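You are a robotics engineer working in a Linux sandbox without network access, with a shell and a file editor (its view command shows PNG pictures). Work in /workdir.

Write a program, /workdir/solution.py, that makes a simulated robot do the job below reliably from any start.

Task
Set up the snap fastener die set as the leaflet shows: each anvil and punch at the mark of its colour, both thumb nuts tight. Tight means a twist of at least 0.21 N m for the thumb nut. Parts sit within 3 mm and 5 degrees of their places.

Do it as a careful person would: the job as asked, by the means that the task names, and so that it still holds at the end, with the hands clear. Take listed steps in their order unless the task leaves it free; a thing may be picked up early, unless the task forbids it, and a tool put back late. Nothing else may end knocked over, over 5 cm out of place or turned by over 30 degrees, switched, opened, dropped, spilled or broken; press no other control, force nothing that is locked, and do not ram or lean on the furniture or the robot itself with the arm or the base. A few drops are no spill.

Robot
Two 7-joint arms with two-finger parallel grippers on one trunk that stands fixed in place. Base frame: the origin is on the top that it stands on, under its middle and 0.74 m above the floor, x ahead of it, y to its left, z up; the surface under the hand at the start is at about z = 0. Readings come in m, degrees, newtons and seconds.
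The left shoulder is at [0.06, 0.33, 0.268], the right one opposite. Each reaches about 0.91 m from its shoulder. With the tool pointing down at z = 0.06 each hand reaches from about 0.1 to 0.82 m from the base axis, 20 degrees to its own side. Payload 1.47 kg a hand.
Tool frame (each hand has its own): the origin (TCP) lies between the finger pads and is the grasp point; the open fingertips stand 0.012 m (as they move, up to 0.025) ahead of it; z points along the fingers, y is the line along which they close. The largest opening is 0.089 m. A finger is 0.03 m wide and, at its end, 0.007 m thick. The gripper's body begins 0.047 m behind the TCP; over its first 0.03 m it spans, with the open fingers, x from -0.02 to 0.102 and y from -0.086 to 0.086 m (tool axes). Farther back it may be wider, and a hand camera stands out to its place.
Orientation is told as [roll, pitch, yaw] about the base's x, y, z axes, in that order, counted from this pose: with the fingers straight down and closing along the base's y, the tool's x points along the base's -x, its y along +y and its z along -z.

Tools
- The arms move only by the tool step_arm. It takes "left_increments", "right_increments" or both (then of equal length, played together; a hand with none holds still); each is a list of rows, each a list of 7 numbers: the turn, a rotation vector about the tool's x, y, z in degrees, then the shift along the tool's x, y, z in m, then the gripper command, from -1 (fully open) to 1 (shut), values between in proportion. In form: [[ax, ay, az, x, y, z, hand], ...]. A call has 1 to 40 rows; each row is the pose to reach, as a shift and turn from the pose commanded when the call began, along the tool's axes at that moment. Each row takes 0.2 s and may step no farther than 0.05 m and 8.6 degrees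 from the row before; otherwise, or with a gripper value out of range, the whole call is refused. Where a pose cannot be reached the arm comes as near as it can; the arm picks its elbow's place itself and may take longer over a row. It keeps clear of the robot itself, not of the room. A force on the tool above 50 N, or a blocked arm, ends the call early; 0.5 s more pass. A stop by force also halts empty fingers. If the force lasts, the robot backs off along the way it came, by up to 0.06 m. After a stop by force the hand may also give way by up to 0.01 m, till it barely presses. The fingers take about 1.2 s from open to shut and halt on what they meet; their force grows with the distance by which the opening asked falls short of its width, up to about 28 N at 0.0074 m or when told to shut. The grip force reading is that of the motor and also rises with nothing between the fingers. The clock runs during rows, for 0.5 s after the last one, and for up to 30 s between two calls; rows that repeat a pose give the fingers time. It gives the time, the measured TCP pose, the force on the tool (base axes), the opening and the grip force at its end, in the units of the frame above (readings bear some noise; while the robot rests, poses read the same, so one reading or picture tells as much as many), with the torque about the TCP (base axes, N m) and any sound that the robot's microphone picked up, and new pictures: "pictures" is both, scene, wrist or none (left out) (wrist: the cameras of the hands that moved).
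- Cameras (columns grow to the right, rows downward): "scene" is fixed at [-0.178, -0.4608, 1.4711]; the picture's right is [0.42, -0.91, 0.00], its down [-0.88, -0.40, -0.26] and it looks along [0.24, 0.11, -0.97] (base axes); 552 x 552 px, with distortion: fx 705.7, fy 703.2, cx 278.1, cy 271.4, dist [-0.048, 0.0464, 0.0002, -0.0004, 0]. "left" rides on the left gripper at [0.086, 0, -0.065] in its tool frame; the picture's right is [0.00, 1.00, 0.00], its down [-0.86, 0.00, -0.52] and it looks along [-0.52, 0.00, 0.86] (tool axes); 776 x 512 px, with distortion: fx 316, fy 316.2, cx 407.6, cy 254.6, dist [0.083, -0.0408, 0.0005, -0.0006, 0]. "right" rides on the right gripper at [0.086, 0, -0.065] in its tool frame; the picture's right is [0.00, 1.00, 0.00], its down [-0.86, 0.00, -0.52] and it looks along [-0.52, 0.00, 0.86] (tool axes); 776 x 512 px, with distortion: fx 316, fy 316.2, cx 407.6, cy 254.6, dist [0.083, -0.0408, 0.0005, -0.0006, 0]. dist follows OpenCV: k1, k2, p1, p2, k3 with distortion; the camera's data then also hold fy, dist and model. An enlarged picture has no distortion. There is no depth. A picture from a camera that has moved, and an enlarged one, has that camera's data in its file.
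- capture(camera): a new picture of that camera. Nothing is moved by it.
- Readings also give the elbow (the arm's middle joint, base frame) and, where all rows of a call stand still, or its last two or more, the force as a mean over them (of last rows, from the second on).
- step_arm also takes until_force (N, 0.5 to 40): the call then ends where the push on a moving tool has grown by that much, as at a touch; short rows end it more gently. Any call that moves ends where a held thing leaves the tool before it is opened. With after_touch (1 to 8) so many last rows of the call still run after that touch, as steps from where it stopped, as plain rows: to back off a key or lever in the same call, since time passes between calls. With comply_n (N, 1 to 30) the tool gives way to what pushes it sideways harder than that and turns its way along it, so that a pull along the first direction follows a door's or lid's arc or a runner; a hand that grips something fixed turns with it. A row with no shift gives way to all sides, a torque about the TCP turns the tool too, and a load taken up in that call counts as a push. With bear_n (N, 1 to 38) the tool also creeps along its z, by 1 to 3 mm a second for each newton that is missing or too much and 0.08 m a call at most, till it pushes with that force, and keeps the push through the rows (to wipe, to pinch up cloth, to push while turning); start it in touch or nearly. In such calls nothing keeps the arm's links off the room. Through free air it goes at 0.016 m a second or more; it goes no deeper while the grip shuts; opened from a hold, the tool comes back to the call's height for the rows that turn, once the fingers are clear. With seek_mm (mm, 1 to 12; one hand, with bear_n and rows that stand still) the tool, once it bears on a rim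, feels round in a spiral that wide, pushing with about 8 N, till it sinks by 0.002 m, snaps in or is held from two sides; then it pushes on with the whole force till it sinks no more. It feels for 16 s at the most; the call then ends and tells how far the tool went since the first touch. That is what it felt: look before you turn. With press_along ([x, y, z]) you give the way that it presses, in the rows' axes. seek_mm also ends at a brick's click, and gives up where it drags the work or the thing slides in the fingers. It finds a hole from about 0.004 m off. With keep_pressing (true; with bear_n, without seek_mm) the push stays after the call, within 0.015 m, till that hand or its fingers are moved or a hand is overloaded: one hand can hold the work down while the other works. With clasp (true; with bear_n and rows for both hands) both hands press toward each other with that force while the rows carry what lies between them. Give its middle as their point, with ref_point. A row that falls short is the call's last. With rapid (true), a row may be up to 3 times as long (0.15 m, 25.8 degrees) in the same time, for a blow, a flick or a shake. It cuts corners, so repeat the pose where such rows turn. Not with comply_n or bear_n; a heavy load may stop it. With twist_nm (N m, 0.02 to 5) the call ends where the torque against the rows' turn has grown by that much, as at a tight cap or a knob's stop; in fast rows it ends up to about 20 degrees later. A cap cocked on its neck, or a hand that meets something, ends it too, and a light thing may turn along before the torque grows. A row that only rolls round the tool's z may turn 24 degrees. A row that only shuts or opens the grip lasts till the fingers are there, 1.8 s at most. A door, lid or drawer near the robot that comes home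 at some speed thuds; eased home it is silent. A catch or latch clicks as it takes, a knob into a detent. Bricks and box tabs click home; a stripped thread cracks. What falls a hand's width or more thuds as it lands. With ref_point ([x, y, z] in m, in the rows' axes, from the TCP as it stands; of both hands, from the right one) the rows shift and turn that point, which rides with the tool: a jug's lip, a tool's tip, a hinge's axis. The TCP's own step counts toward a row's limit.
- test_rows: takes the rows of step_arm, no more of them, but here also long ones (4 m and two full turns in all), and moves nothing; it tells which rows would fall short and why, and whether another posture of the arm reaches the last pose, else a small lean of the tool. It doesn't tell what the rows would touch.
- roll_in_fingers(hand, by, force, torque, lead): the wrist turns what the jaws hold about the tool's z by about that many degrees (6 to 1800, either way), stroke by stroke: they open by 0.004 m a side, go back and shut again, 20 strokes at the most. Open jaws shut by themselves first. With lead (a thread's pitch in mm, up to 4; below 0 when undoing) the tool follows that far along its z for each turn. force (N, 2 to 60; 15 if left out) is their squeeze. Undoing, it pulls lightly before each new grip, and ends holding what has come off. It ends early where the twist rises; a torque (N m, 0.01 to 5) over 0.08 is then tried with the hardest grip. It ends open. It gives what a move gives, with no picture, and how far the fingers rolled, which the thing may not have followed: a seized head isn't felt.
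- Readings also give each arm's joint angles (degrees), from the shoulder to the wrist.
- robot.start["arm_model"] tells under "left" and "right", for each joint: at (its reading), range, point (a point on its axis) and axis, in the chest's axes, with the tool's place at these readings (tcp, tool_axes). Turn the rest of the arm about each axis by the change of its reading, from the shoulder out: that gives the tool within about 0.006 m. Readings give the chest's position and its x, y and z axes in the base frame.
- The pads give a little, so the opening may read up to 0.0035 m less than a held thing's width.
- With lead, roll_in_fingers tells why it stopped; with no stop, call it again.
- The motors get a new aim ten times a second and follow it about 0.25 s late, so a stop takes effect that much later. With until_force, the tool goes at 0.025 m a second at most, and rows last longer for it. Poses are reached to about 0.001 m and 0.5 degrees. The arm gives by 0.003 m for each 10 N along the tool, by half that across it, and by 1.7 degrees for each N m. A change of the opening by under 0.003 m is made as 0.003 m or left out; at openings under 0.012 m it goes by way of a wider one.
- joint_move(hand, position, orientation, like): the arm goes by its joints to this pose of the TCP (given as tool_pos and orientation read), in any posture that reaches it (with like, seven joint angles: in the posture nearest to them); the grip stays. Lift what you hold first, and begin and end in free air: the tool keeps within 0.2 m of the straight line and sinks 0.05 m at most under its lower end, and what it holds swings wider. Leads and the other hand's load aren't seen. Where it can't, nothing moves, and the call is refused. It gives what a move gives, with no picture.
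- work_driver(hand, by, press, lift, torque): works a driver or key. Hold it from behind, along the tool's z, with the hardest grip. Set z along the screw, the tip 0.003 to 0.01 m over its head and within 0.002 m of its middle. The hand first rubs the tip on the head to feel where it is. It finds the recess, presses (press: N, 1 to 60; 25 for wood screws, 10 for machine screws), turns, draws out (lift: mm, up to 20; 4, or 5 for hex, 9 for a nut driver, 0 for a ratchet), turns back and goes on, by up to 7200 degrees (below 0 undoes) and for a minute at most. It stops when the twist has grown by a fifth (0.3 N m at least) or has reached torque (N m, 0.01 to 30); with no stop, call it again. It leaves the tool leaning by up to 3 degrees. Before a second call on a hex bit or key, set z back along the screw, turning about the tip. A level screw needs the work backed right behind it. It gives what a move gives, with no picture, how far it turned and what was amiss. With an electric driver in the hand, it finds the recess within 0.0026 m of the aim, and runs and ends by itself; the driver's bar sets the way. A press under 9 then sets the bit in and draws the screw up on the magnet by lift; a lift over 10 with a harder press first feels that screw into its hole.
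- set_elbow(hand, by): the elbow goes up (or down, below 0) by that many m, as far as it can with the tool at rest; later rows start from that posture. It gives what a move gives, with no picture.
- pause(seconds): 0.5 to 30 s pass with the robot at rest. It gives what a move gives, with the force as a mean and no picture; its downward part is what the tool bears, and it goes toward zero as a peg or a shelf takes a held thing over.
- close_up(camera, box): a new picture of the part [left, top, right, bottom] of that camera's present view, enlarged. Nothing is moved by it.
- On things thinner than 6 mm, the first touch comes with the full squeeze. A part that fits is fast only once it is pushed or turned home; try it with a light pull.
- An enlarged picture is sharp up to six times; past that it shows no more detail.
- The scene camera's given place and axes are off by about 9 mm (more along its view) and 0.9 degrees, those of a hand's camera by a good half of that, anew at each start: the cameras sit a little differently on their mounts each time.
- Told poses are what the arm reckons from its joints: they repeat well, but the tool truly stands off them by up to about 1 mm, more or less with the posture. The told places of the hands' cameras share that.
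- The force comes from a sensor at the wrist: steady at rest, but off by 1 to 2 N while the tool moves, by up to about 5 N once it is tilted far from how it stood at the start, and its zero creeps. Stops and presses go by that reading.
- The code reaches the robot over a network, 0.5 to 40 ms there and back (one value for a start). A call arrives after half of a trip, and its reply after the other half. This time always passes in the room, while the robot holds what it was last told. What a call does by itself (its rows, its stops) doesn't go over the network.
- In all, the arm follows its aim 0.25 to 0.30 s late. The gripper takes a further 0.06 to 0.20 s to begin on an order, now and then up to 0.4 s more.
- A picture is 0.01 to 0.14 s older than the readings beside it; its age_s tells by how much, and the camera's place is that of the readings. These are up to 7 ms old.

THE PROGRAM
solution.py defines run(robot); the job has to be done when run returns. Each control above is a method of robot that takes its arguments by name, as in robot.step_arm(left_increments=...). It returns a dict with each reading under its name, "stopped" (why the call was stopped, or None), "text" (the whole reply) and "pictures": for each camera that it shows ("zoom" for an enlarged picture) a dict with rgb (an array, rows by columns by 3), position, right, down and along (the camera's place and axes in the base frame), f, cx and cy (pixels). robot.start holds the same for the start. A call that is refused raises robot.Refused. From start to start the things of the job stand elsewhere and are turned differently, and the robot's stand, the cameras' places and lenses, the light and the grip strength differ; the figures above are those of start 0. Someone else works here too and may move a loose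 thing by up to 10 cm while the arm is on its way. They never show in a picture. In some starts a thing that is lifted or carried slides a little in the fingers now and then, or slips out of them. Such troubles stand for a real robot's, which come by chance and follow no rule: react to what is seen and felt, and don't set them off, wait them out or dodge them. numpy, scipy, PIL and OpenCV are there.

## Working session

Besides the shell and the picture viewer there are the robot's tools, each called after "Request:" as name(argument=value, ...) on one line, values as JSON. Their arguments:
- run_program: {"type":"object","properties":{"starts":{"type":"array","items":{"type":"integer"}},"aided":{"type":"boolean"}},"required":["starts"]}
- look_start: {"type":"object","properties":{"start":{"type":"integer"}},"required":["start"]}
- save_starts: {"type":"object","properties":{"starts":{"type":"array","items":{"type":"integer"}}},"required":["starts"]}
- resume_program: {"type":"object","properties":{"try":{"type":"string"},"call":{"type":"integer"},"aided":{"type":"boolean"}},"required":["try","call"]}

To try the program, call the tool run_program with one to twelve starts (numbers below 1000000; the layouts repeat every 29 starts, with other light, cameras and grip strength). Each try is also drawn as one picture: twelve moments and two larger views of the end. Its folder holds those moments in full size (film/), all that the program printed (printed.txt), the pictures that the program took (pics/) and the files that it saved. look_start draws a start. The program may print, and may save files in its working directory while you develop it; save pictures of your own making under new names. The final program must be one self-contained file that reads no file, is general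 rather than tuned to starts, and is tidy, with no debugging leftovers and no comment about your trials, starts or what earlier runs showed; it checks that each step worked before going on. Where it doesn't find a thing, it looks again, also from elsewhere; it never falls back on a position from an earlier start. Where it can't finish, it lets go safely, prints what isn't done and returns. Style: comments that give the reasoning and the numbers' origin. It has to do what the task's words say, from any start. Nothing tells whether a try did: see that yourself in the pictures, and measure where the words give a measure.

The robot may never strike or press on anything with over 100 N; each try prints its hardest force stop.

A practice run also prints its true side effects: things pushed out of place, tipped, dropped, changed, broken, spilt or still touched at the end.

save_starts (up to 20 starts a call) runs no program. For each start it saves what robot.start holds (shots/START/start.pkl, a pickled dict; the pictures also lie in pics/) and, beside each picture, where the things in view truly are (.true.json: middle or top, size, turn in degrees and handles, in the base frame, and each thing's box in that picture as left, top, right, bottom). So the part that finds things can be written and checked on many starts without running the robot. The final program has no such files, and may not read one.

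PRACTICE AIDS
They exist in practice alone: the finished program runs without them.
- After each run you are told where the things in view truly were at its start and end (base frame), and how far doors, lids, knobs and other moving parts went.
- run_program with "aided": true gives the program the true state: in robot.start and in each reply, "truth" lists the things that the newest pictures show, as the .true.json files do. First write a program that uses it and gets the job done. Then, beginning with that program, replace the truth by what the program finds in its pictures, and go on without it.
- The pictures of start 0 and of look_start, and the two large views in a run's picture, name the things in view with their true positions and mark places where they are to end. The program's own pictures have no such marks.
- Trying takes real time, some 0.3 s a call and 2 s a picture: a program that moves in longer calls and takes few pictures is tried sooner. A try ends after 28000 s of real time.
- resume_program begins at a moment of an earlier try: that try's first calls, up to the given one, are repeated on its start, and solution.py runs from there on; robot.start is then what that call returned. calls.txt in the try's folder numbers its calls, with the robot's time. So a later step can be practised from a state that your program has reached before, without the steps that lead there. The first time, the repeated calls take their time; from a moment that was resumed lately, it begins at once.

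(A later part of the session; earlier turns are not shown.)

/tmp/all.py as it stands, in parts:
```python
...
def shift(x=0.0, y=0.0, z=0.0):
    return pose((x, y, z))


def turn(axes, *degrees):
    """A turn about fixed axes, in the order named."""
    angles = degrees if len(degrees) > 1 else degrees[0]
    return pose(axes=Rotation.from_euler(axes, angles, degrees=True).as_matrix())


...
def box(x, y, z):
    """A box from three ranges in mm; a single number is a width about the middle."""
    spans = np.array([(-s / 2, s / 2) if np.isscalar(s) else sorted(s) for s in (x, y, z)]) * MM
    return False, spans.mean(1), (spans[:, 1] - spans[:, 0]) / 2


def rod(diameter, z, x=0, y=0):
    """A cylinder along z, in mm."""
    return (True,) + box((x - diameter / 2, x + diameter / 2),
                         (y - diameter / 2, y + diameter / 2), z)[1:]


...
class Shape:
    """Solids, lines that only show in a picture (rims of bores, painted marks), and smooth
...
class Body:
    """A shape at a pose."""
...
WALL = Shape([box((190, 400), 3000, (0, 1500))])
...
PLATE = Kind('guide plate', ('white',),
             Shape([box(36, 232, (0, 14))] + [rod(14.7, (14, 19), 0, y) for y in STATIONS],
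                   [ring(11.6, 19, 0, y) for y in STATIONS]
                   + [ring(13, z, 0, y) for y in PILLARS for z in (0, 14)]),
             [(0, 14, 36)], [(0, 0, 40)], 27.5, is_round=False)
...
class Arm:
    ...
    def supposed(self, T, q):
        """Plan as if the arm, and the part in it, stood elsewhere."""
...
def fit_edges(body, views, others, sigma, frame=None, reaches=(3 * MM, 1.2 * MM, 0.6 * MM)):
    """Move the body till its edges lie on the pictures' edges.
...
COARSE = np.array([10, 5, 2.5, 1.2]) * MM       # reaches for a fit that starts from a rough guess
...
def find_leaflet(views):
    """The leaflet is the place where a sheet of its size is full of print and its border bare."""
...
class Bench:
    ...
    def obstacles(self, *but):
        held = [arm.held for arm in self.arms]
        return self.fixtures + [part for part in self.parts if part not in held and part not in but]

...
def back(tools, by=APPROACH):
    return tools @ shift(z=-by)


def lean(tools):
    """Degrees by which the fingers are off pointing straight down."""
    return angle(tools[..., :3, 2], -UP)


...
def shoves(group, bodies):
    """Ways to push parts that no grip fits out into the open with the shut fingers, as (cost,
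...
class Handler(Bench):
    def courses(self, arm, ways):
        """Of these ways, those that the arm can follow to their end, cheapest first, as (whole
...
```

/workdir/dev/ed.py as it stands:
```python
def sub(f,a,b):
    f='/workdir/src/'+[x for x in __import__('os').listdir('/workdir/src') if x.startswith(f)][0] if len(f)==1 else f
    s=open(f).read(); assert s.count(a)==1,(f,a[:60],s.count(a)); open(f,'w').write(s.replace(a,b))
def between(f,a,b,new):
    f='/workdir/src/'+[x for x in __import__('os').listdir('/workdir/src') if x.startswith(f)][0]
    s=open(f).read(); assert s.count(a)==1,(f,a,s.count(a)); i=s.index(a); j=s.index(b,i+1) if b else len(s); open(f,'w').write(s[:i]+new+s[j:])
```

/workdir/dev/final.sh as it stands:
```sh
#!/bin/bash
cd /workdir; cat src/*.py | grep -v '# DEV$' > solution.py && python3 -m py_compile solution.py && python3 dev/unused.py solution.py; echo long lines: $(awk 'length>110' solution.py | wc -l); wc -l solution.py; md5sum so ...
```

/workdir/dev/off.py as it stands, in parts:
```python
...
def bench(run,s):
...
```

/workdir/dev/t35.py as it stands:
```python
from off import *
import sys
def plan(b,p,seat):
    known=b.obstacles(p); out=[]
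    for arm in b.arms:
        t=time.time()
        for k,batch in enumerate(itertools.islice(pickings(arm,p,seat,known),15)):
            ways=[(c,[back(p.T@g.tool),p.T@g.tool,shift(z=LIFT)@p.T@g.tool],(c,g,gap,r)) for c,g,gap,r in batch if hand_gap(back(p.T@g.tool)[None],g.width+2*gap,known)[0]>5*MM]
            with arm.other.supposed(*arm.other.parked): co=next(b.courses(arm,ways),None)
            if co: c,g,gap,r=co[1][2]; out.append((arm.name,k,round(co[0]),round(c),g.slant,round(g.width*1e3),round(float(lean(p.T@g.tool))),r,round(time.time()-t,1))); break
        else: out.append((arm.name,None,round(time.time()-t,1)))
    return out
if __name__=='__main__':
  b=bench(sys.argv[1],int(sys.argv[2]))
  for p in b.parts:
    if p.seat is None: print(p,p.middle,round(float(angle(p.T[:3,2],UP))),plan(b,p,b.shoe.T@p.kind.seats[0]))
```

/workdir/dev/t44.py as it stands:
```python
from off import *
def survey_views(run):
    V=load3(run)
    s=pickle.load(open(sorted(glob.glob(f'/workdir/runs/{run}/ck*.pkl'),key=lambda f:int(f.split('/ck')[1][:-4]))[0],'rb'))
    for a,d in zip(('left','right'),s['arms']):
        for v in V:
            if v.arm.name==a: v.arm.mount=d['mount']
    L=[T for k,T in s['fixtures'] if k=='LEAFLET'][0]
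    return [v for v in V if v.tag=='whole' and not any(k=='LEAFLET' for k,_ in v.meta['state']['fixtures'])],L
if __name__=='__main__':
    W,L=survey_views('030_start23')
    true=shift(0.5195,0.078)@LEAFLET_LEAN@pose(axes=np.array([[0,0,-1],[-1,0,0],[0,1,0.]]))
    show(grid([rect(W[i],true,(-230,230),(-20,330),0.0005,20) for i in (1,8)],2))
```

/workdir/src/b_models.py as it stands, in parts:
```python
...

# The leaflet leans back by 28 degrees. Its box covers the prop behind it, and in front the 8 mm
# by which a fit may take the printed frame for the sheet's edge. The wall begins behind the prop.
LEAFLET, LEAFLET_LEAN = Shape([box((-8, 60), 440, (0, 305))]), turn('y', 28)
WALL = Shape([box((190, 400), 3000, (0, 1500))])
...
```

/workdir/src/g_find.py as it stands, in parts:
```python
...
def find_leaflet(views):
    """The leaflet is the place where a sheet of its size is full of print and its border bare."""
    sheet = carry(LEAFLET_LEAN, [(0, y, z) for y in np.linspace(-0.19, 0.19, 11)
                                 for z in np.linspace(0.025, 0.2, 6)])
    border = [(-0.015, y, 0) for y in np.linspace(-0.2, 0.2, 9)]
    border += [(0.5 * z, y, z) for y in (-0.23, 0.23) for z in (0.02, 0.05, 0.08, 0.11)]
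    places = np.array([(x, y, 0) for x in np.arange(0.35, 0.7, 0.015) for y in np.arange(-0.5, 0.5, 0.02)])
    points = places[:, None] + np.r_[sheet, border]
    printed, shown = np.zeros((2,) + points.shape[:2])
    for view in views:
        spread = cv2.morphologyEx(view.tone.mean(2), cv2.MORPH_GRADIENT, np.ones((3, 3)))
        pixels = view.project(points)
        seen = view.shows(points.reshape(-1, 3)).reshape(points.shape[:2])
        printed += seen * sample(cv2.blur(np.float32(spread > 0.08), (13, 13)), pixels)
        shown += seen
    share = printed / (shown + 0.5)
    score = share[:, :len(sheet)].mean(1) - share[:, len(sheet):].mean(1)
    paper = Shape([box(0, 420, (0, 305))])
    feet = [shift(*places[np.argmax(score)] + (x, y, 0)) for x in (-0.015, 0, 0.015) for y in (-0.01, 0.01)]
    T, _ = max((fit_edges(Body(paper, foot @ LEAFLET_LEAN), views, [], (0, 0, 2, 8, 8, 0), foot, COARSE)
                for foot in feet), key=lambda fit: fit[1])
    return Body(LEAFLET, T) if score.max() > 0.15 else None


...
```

```bash
cd /workdir/dev && python3 - <<'E'
from ed import *
between('g',"    paper = Shape([box(0, 420, (0, 305))])","    return Body(LEAFLET, T)","""    # That place is good to 4 cm. The sheet's edges and the printed frames of its rows settle it.
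    paper = Shape([box(0, 420, (0, 305))], [box(0, 402, (9, 99)), box(0, 402, (188, 275))])
    feet = [shift(*places[np.argmax(score)] + (x, y, 0)) @ turn('z', yaw) for yaw in (-2, 2)
            for x in np.arange(-0.01, 0.05, 0.01) for y in np.arange(-0.03, 0.04, 0.015)]
    T, _ = max((fit_edges(Body(paper, foot @ LEAFLET_LEAN), views, [], (0, 0, 2, 8, 8, 0), foot, COARSE)
                for foot in feet), key=lambda fit: fit[1])
""")
sub('b',"""# The leaflet leans back by 28 degrees. Its box covers the prop behind it, and in front the 8 mm
# by which a fit may take the printed frame for the sheet's edge. The wall begins behind the prop.
LEAFLET, LEAFLET_LEAN = Shape([box((-8, 60), 440, (0, 305))]), turn('y', 28)""","""# The leaflet leans back by 28 degrees. Its box covers the prop behind it, and in front the 4 mm
# by which its fit may be off. The wall begins behind the prop.
LEAFLET, LEAFLET_LEAN = Shape([box((-4, 60), 440, (0, 305))]), turn('y', 28)""")
E
cat > t46.py <<'E'
from t44 import *
import t35
W,L=survey_views('030_start23')
b=bench('030_start23',336); b.fixtures[2]=find_leaflet(W); b.fixtures[3]=Body(WALL,shift(b.fixtures[2].T[0,3])); print(b.fixtures[2].T[:3,3]*1e3)
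p=[p for p in b.parts if p.kind is PLATE][0]; T0=p.T.copy(); seat=b.shoe.T@PLATE.seats[0]
bases=[Body(Shape([rod(190,(0,330))]),shift(*arm.chain.shoulder[:2])) for arm in b.arms]
for dx,dy in ((0,0),(0.004,0),(0.008,0),(0.012,0),(0.02,0),(0.028,0),(0.012,0.12),(0.025,0.12)):
    p.T=shift(dx,dy)@T0
    print(dx,dy,t35.plan(b,p,seat))
    ways=sorted([(c,[back(s),s,e,back(e)],None) for c,s,e in shoves([p],b.obstacles(p)+bases)],key=lambda w:w[0])[:40]
    for arm in b.arms:
      with arm.other.supposed(*arm.other.parked):
        co=next(b.courses(arm,ways),None)
        print('    shove',arm.name,co and (round(co[0]),round(co[1][0]),co[1][1][1][:3,3]*1e3,co[1][1][2][:3,3]*1e3,round(float(lean(co[1][1][1])))))
E
python3 t46.py
```

```text
[521.23  77.89   0.  ]
0 0 [('left', 0, 142, 21, 0, 36, 0, 'direct', 0.5), ('right', 0, 64, 21, 0, 36, 0, 'direct', 0.3)]
    shove left (214, 108, array([467.16,  62.74,  26.4 ]), array([467.16,  38.74,  26.4 ]), 0)
    shove right (146, 98, array([ 499.  , -185.07,   26.4 ]), array([ 492.79, -161.89,   26.4 ]), 0)
0.004 0 [('left', 0, 192, 69, 0, 36, 0, 'direct', 0.3), ('right', 0, 113, 69, 0, 36, 0, 'direct', 0.3)]
    shove left (235, 108, array([498.16, -66.26,  27.16]), array([474.16, -66.26,  27.16]), 20)
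    shove right (154, 105, array([ 503.  , -185.07,   26.4 ]), array([ 493.68, -150.3 ,   26.4 ]), 0)
0.008 0 [('left', 0, 278, 155, 0, 36, 0, 'direct', 0.8), ('right', 0, 200, 155, 0, 36, 0, 'direct', 0.8)]
    shove left (238, 108, array([502.16, -66.26,  27.16]), array([478.16, -66.26,  27.16]), 20)
    shove right (193, 143, array([ 507.  , -185.07,   26.4 ]), array([ 493.02, -132.91,   26.4 ]), 0)
0.012 0 [('left', None, 0.5), ('right', None, 0.5)]
    shove left (267, 140, array([503.16, -74.26,  27.16]), array([479.16, -74.26,  27.16]), 20)
    shove right (222, 130, array([ 510.22, -182.17,   27.16]), array([ 492.36, -115.53,   27.16]), 20)
0.02 0 [('left', None, 0.3), ('right', None, 0.3)]
    shove left (364, 137, array([ 512.82, -192.94,   26.4 ]), array([487.2 , -97.31,  26.4 ]), 0)
    shove right (272, 177, array([ 512.05, -190.04,   27.16]), array([486.42, -94.41,  27.16]), 20)
0.028 0 [('left', None, 0.0), ('right', None, 0.0)]
    shove left (468, 360, array([495.16,  62.74,  26.4 ]), array([495.16,  38.74,  26.4 ]), 0)
    shove right (403, 361, array([ 495.16, -195.26,   26.4 ]), array([ 495.16, -171.26,   26.4 ]), 0)
0.012 0.12 [('left', None, 0.7), ('right', None, 0.7)]
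    shove left (247, 140, array([503.95,  48.66,  30.41]), array([483.16,  60.66,  30.41]), 20)
    shove right (232, 140, array([503.16,  45.74,  27.16]), array([479.16,  45.74,  27.16]), 20)
0.025 0.12 [('left', None, 0.0), ('right', None, 0.0)]
    shove left (470, 336, array([492.16, 182.74,  26.4 ]), array([492.16, 158.74,  26.4 ]), 0)
    shove right (419, 336, array([492.16, -75.26,  26.4 ]), array([492.16, -51.26,  26.4 ]), 0)
```

```bash
cd /workdir && dev/final.sh; cp solution.py dev/final_v2.py
```

```text
unused def run
unused def __str__
undefined set()
long lines: 0
2171 solution.py
a1e0b1d01c3132ab8b36baf2e3c22a41  solution.py
```

Request:
run_program(starts=[24,25,26,27,28,52])

```text
start 24: the program ran to its end; ended at 1362 s after 577 calls; force stops 0; side effects: none; picture: runs/031_start24/film.png
truly, at the start (base frame, m): anvil middle [0.141, 0.154, 0.013], turned -7.0 degrees; punch middle [0.373, 0.049, 0.01], turned -6.0 degrees; urethane spring middle [0.359, -0.114, 0.01], turned -143.0 degrees; anvil middle [0.143, 0.077, 0.013], turned 111.0 degrees; punch middle [0.276, 0.278, 0.01], turned 87.0 degrees; urethane spring middle [0.107, -0.071, 0.01], turned -147.0 degrees; anvil middle [0.087, 0.234, 0.013], turned 93.0 degrees; punch middle [0.246, 0.176, 0.01], turned 4.0 degrees; urethane spring middle [0.329, -0.573, 0.01], turned 108.0 degrees; cloth fence middle [0.418, 0.172, 0.008], turned -96.0 degrees; guide plate middle [0.336, -0.367, 0.01], turned -136.0 degrees; pillar spacer middle [0.176, -0.379, 0.02], turned 64.0 degrees; pillar spacer middle [0.084, -0.201, 0.02], turned 39.0 degrees; finger guard middle [0.375, 0.24, 0.035], turned -90.0 degrees; thumb nut middle [0.304, -0.526, 0.009],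 turned 93.0 degrees; leaflet middle [0.567, -0.122, 0.133], turned -89.0 degrees
truly, at the end (base frame, m): anvil middle [0.245, -0.065, 0.021], turned 96.0 degrees; punch middle [0.244, -0.065, 0.078], turned -64.0 degrees; urethane spring middle [0.245, -0.155, 0.084], turned -174.0 degrees; anvil middle [0.245, -0.11, 0.021], turned 69.0 degrees; punch middle [0.245, -0.11, 0.078], turned -68.0 degrees; urethane spring middle [0.244, -0.111, 0.084], turned -128.0 degrees; anvil middle [0.245, -0.155, 0.021], turned -147.0 degrees; punch middle [0.245, -0.155, 0.078], turned -51.0 degrees; urethane spring middle [0.244, -0.066, 0.084], turned -157.0 degrees; cloth fence middle [0.281, -0.11, 0.028], turned 90.0 degrees; guide plate middle [0.245, -0.11, 0.07], turned -90.0 degrees; pillar spacer middle [0.245, -0.01, 0.04], turned 19.0 degrees; pillar spacer middle [0.245, -0.21, 0.04], turned 40.0 degrees; finger guard middle [0.201, -0.11, 0.06], turned 90.0 degrees; thumb nut middle [0.245, -0.21, 0.083], turned 99.0 degrees; thumb nut middle [0.245, -0.01, 0.083], turned 130.0 degrees
The die set is set up.

start 25: the program ran to its end; ended at 1279 s after 539 calls; force stops 0; side effects: none; picture: runs/031_start25/film.png
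truly, at the start (base frame, m): anvil middle [0.287, 0.251, 0.01], turned -105.0 degrees; punch middle [0.418, 0.155, 0.01], turned -28.0 degrees; urethane spring middle [0.182, -0.046, 0.01], turned -14.0 degrees; anvil middle [0.174, 0.092, 0.013], turned 122.0 degrees; punch middle [0.297, 0.311, 0.01], turned -174.0 degrees; urethane spring middle [0.47, -0.061, 0.01], turned -102.0 degrees; anvil middle [0.183, 0.276, 0.013], turned 50.0 degrees; punch middle [0.335, 0.26, 0.038], turned -90.0 degrees; urethane spring middle [0.481, -0.265, 0.01], turned -78.0 degrees; cloth fence middle [0.429, 0.027, 0.008], turned -34.0 degrees; guide plate middle [0.405, -0.252, 0.01], turned -94.0 degrees; pillar spacer middle [0.146, -0.205, 0.02], turned 79.0 degrees; pillar spacer middle [0.295, -0.272, 0.02], turned -33.0 degrees; finger guard middle [0.425, 0.34, 0.035], turned -90.0 degrees; thumb nut middle [0.239, -0.327, 0.009], turned 54.0 degrees; thumb nut middle [0.493, -0.331, 0.009], turned -159.0 degrees
truly, at the end (base frame, m): anvil middle [0.295, 0.035, 0.021], turned 27.0 degrees; punch middle [0.295, 0.035, 0.078], turned -53.0 degrees; urethane spring middle [0.296, -0.054, 0.084], turned -30.0 degrees; anvil middle [0.295, -0.01, 0.021], turned 124.0 degrees; punch middle [0.296, -0.01, 0.078], turned -112.0 degrees; urethane spring middle [0.295, -0.01, 0.084], turned -75.0 degrees; anvil middle [0.295, -0.055, 0.021], turned 123.0 degrees; punch middle [0.296, -0.056, 0.078], turned -136.0 degrees; urethane spring middle [0.295, 0.035, 0.084], turned -22.0 degrees; cloth fence middle [0.331, -0.01, 0.028], turned -90.0 degrees; guide plate middle [0.295, -0.01, 0.07], turned -90.0 degrees; pillar spacer middle [0.295, -0.11, 0.04], turned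 -11.0 degrees; pillar spacer middle [0.295, 0.09, 0.04], turned 117.0 degrees; finger guard middle [0.251, -0.01, 0.06], turned -90.0 degrees; thumb nut middle [0.295, -0.11, 0.083], turned 32.0 degrees; thumb nut middle [0.295, 0.09, 0.083], turned -88.0 degrees
The die set is set up.

start 26: the program ran to its end; ended at 1616 s after 737 calls; force stops 0; side effects: none; picture: runs/031_start26/film.png
truly, at the start (base frame, m): anvil middle [0.255, 0.31, 0.019], turned -90.0 degrees; punch middle [0.415, 0.128, 0.01], turned -51.0 degrees; urethane spring middle [0.369, -0.125, 0.01], turned 72.0 degrees; anvil middle [0.176, 0.113, 0.013], turned 47.0 degrees; punch middle [0.335, 0.36, 0.038], turned -90.0 degrees; anvil middle [0.155, 0.26, 0.013], turned 172.0 degrees; punch middle [0.335, 0.31, 0.038], turned -90.0 degrees; urethane spring middle [0.292, -0.382, 0.01], turned -30.0 degrees; cloth fence middle [0.333, 0.483, 0.008], turned -80.0 degrees; guide plate middle [0.419, -0.301, 0.01], turned 87.0 degrees; pillar spacer middle [0.164, -0.184, 0.02], turned 142.0 degrees; finger guard middle [0.425, 0.39, 0.035], turned -90.0 degrees; thumb nut middle [0.31, -0.175, 0.009], turned 179.0 degrees; thumb nut middle [0.234, -0.223, 0.009], turned 137.0 degrees; leaflet middle [0.574, -0.007, 0.133], turned -88.0 degrees
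truly, at the end (base frame, m): anvil middle [0.295, 0.085, 0.021], turned -118.0 degrees; punch middle [0.295, 0.085, 0.078], turned -129.0 degrees; urethane spring middle [0.295, -0.005, 0.084], turned 88.0 degrees; anvil middle [0.295, 0.04, 0.021], turned 64.0 degrees; punch middle [0.295, 0.04, 0.078], turned -90.0 degrees; urethane spring middle [0.296, 0.04, 0.084], turned -119.0 degrees; anvil middle [0.295, -0.005, 0.021], turned -113.0 degrees; punch middle [0.295, -0.005, 0.078], turned -135.0 degrees; urethane spring middle [0.295, 0.086, 0.084], turned -78.0 degrees; cloth fence middle [0.331, 0.04, 0.028], turned -90.0 degrees; guide plate middle [0.295, 0.04, 0.07], turned -90.0 degrees; pillar spacer middle [0.295, 0.139, 0.04], turned 180.0 degrees; pillar spacer middle [0.296, -0.06, 0.04], turned 114.0 degrees; finger guard middle [0.251, 0.04, 0.06], turned -90.0 degrees; thumb nut middle [0.295, -0.06, 0.083], turned -158.0 degrees; thumb nut middle [0.295, 0.14, 0.083], turned 59.0 degrees
The blue anvil: it has slipped out.
The black pillar spacer: it is not where it was.
The red punch: it cannot be seated from this grip.
The die set is set up.

start 27: the program ran to its end; ended at 1223 s after 568 calls; force stops 0; side effects: none; picture: runs/031_start27/film.png
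truly, at the start (base frame, m): anvil middle [0.113, 0.234, 0.013], turned 17.0 degrees; punch middle [0.296, 0.089, 0.01], turned 69.0 degrees; urethane spring middle [0.325, -0.275, 0.01], turned 2.0 degrees; anvil middle [0.165, -0.011, 0.013], turned -23.0 degrees; punch middle [0.335, 0.26, 0.038], turned -90.0 degrees; urethane spring middle [0.243, -0.268, 0.01], turned 47.0 degrees; anvil middle [0.255, 0.26, 0.019], turned -90.0 degrees; punch middle [0.39, 0.209, 0.01], turned -53.0 degrees; urethane spring middle [0.328, -0.344, 0.01], turned -170.0 degrees; cloth fence middle [0.432, -0.077, 0.008], turned 165.0 degrees; guide plate middle [0.401, -0.279, 0.01], turned -95.0 degrees; pillar spacer middle [0.14, -0.135, 0.02], turned -29.0 degrees; pillar spacer middle [0.463, -0.224, 0.02], turned -140.0 degrees; finger guard middle [0.425, 0.29, 0.035], turned -90.0 degrees; thumb nut middle [0.176, -0.238, 0.009], turned 49.0 degrees; thumb nut middle [0.228, -0.351, 0.009], turned 46.0 degrees
truly, at the end (base frame, m): anvil middle [0.295, -0.015, 0.021], turned 92.0 degrees; punch middle [0.295, -0.015, 0.078], turned 69.0 degrees; urethane spring middle [0.295, -0.059, 0.084], turned 2.0 degrees; anvil middle [0.295, -0.06, 0.021], turned -21.0 degrees; punch middle [0.295, -0.06, 0.078], turned -136.0 degrees; urethane spring middle [0.294, -0.105, 0.084], turned 62.0 degrees; anvil middle [0.295, -0.105, 0.021], turned -120.0 degrees; punch middle [0.295, -0.105, 0.078], turned 35.0 degrees; urethane spring middle [0.295, -0.014, 0.084], turned -125.0 degrees; cloth fence middle [0.331, -0.061, 0.028], turned 90.0 degrees; guide plate middle [0.295, -0.059, 0.07], turned -90.0 degrees; pillar spacer middle [0.295, -0.16, 0.04], turned -59.0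 degrees; pillar spacer middle [0.295, 0.04, 0.04], turned -94.0 degrees; finger guard middle [0.251, -0.06, 0.06], turned -90.0 degrees; thumb nut middle [0.295, -0.16, 0.083], turned 10.0 degrees; thumb nut middle [0.295, 0.04, 0.083], turned -8.0 degrees
The green anvil: it is not where it was.
The die set is set up.

start 28: the program ran to its end; ended at 1321 s after 539 calls; force stops 0; side effects: none; picture: runs/031_start28/film.png
truly, at the start (base frame, m): anvil middle [0.038, 0.116, 0.013], turned 169.0 degrees; punch middle [0.354, 0.127, 0.034], turned -135.0 degrees; urethane spring middle [0.255, -0.445, 0.01], turned 32.0 degrees; anvil middle [0.19, 0.053, 0.013], turned 64.0 degrees; punch middle [0.231, 0.311, 0.01], turned -86.0 degrees; urethane spring middle [0.461, -0.155, 0.01], turned -170.0 degrees; anvil middle [0.174, 0.263, 0.013], turned -61.0 degrees; punch middle [0.36, 0.205, 0.032], turned 179.0 degrees; urethane spring middle [0.264, -0.361, 0.01], turned -5.0 degrees; cloth fence middle [0.414, 0.026, 0.008], turned -139.0 degrees; guide plate middle [0.288, -0.282, 0.01], turned -7.0 degrees; pillar spacer middle [0.464, -0.108, 0.02], turned 30.0 degrees; pillar spacer middle [0.167, -0.44, 0.02], turned 166.0 degrees; finger guard middle [0.425, 0.29, 0.035], turned -90.0 degrees; thumb nut middle [0.189, -0.373, 0.009], turned -116.0 degrees; thumb nut middle [0.239, -0.494, 0.009], turned -4.0 degrees
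truly, at the end (base frame, m): anvil middle [0.295, -0.015, 0.021], turned -162.0 degrees; punch middle [0.295, -0.015, 0.078], turned -150.0 degrees; urethane spring middle [0.296, -0.015, 0.084], turned 32.0 degrees; anvil middle [0.295, -0.06, 0.021], turned 79.0 degrees; punch middle [0.295, -0.06, 0.078], turned 85.0 degrees; urethane spring middle [0.295, -0.104, 0.084], turned -125.0 degrees; anvil middle [0.295, -0.105, 0.021], turned 28.0 degrees; punch middle [0.295, -0.105, 0.078], turned 174.0 degrees; urethane spring middle [0.296, -0.059, 0.084], turned -52.0 degrees; cloth fence middle [0.33, -0.06, 0.028], turned -90.0 degrees; guide plate middle [0.295, -0.06, 0.07], turned 90.0 degrees; pillar spacer middle [0.295, -0.16, 0.04], turned 30.0 degrees; pillar spacer middle [0.295, 0.04, 0.04], turned 151.0 degrees; finger guard middle [0.251, -0.06, 0.06], turned -90.0 degrees; thumb nut middle [0.295, -0.16, 0.083], turned -128.0 degrees; thumb nut middle [0.295, 0.04, 0.083], turned 35.0 degrees
The die set is set up.

start 52: the program ran to its end; ended at 1371 s after 668 calls; force stops 0; side effects: none; picture: runs/031_start52/film.png
truly, at the start (base frame, m): anvil middle [0.173, 0.226, 0.013], turned -52.0 degrees; punch middle [0.339, 0.197, 0.01], turned -148.0 degrees; urethane spring middle [0.162, -0.013, 0.01], turned -8.0 degrees; anvil middle [0.295, 0.232, 0.011], turned -88.0 degrees; punch middle [0.389, 0.36, 0.01], turned -148.0 degrees; anvil middle [0.266, 0.439, 0.013], turned -56.0 degrees; punch middle [0.335, 0.31, 0.038], turned -90.0 degrees; urethane spring middle [0.101, -0.059, 0.01], turned -27.0 degrees; cloth fence middle [0.436, 0.166, 0.008], turned -92.0 degrees; guide plate middle [0.467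, -0.066, 0.01], turned -91.0 degrees; pillar spacer middle [0.354, -0.119, 0.02], turned 61.0 degrees; pillar spacer middle [0.4, -0.007, 0.02], turned -119.0 degrees; finger guard middle [0.425, 0.39, 0.035], turned -90.0 degrees; thumb nut middle [0.154, -0.201, 0.009], turned -135.0 degrees; thumb nut middle [0.284, -0.32, 0.009], turned 126.0 degrees; leaflet middle [0.616, 0.078, 0.133], turned -90.0 degrees
truly, at the end (base frame, m): anvil middle [0.295, 0.085, 0.021], turned -34.0 degrees; punch middle [0.296, 0.084, 0.078], turned -84.0 degrees; urethane spring middle [0.295, -0.005, 0.084], turned 22.0 degrees; anvil middle [0.295, 0.04, 0.021], turned -41.0 degrees; punch middle [0.295, 0.04, 0.078], turned -3.0 degrees; urethane spring middle [0.295, 0.084, 0.084], turned 100.0 degrees; anvil middle [0.295, -0.005, 0.021], turned -96.0 degrees; punch middle [0.295, -0.005, 0.078], turned -135.0 degrees; urethane spring middle [0.295, 0.04, 0.084], turned -13.0 degrees; cloth fence middle [0.331, 0.04, 0.028], turned -90.0 degrees; guide plate middle [0.295, 0.04, 0.07], turned -90.0 degrees; pillar spacer middle [0.295, 0.14, 0.04], turned 75.0 degrees; pillar spacer middle [0.295, -0.06, 0.04], turned -134.0 degrees; finger guard middle [0.251, 0.04, 0.06], turned -90.0 degrees; thumb nut middle [0.295, -0.06, 0.083], turned -55.0 degrees; thumb nut middle [0.295, 0.14, 0.083], turned -14.0 degrees
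The yellow thumb nut: it has slipped out.
The yellow thumb nut: it has slipped out.
The die set is set up.
```

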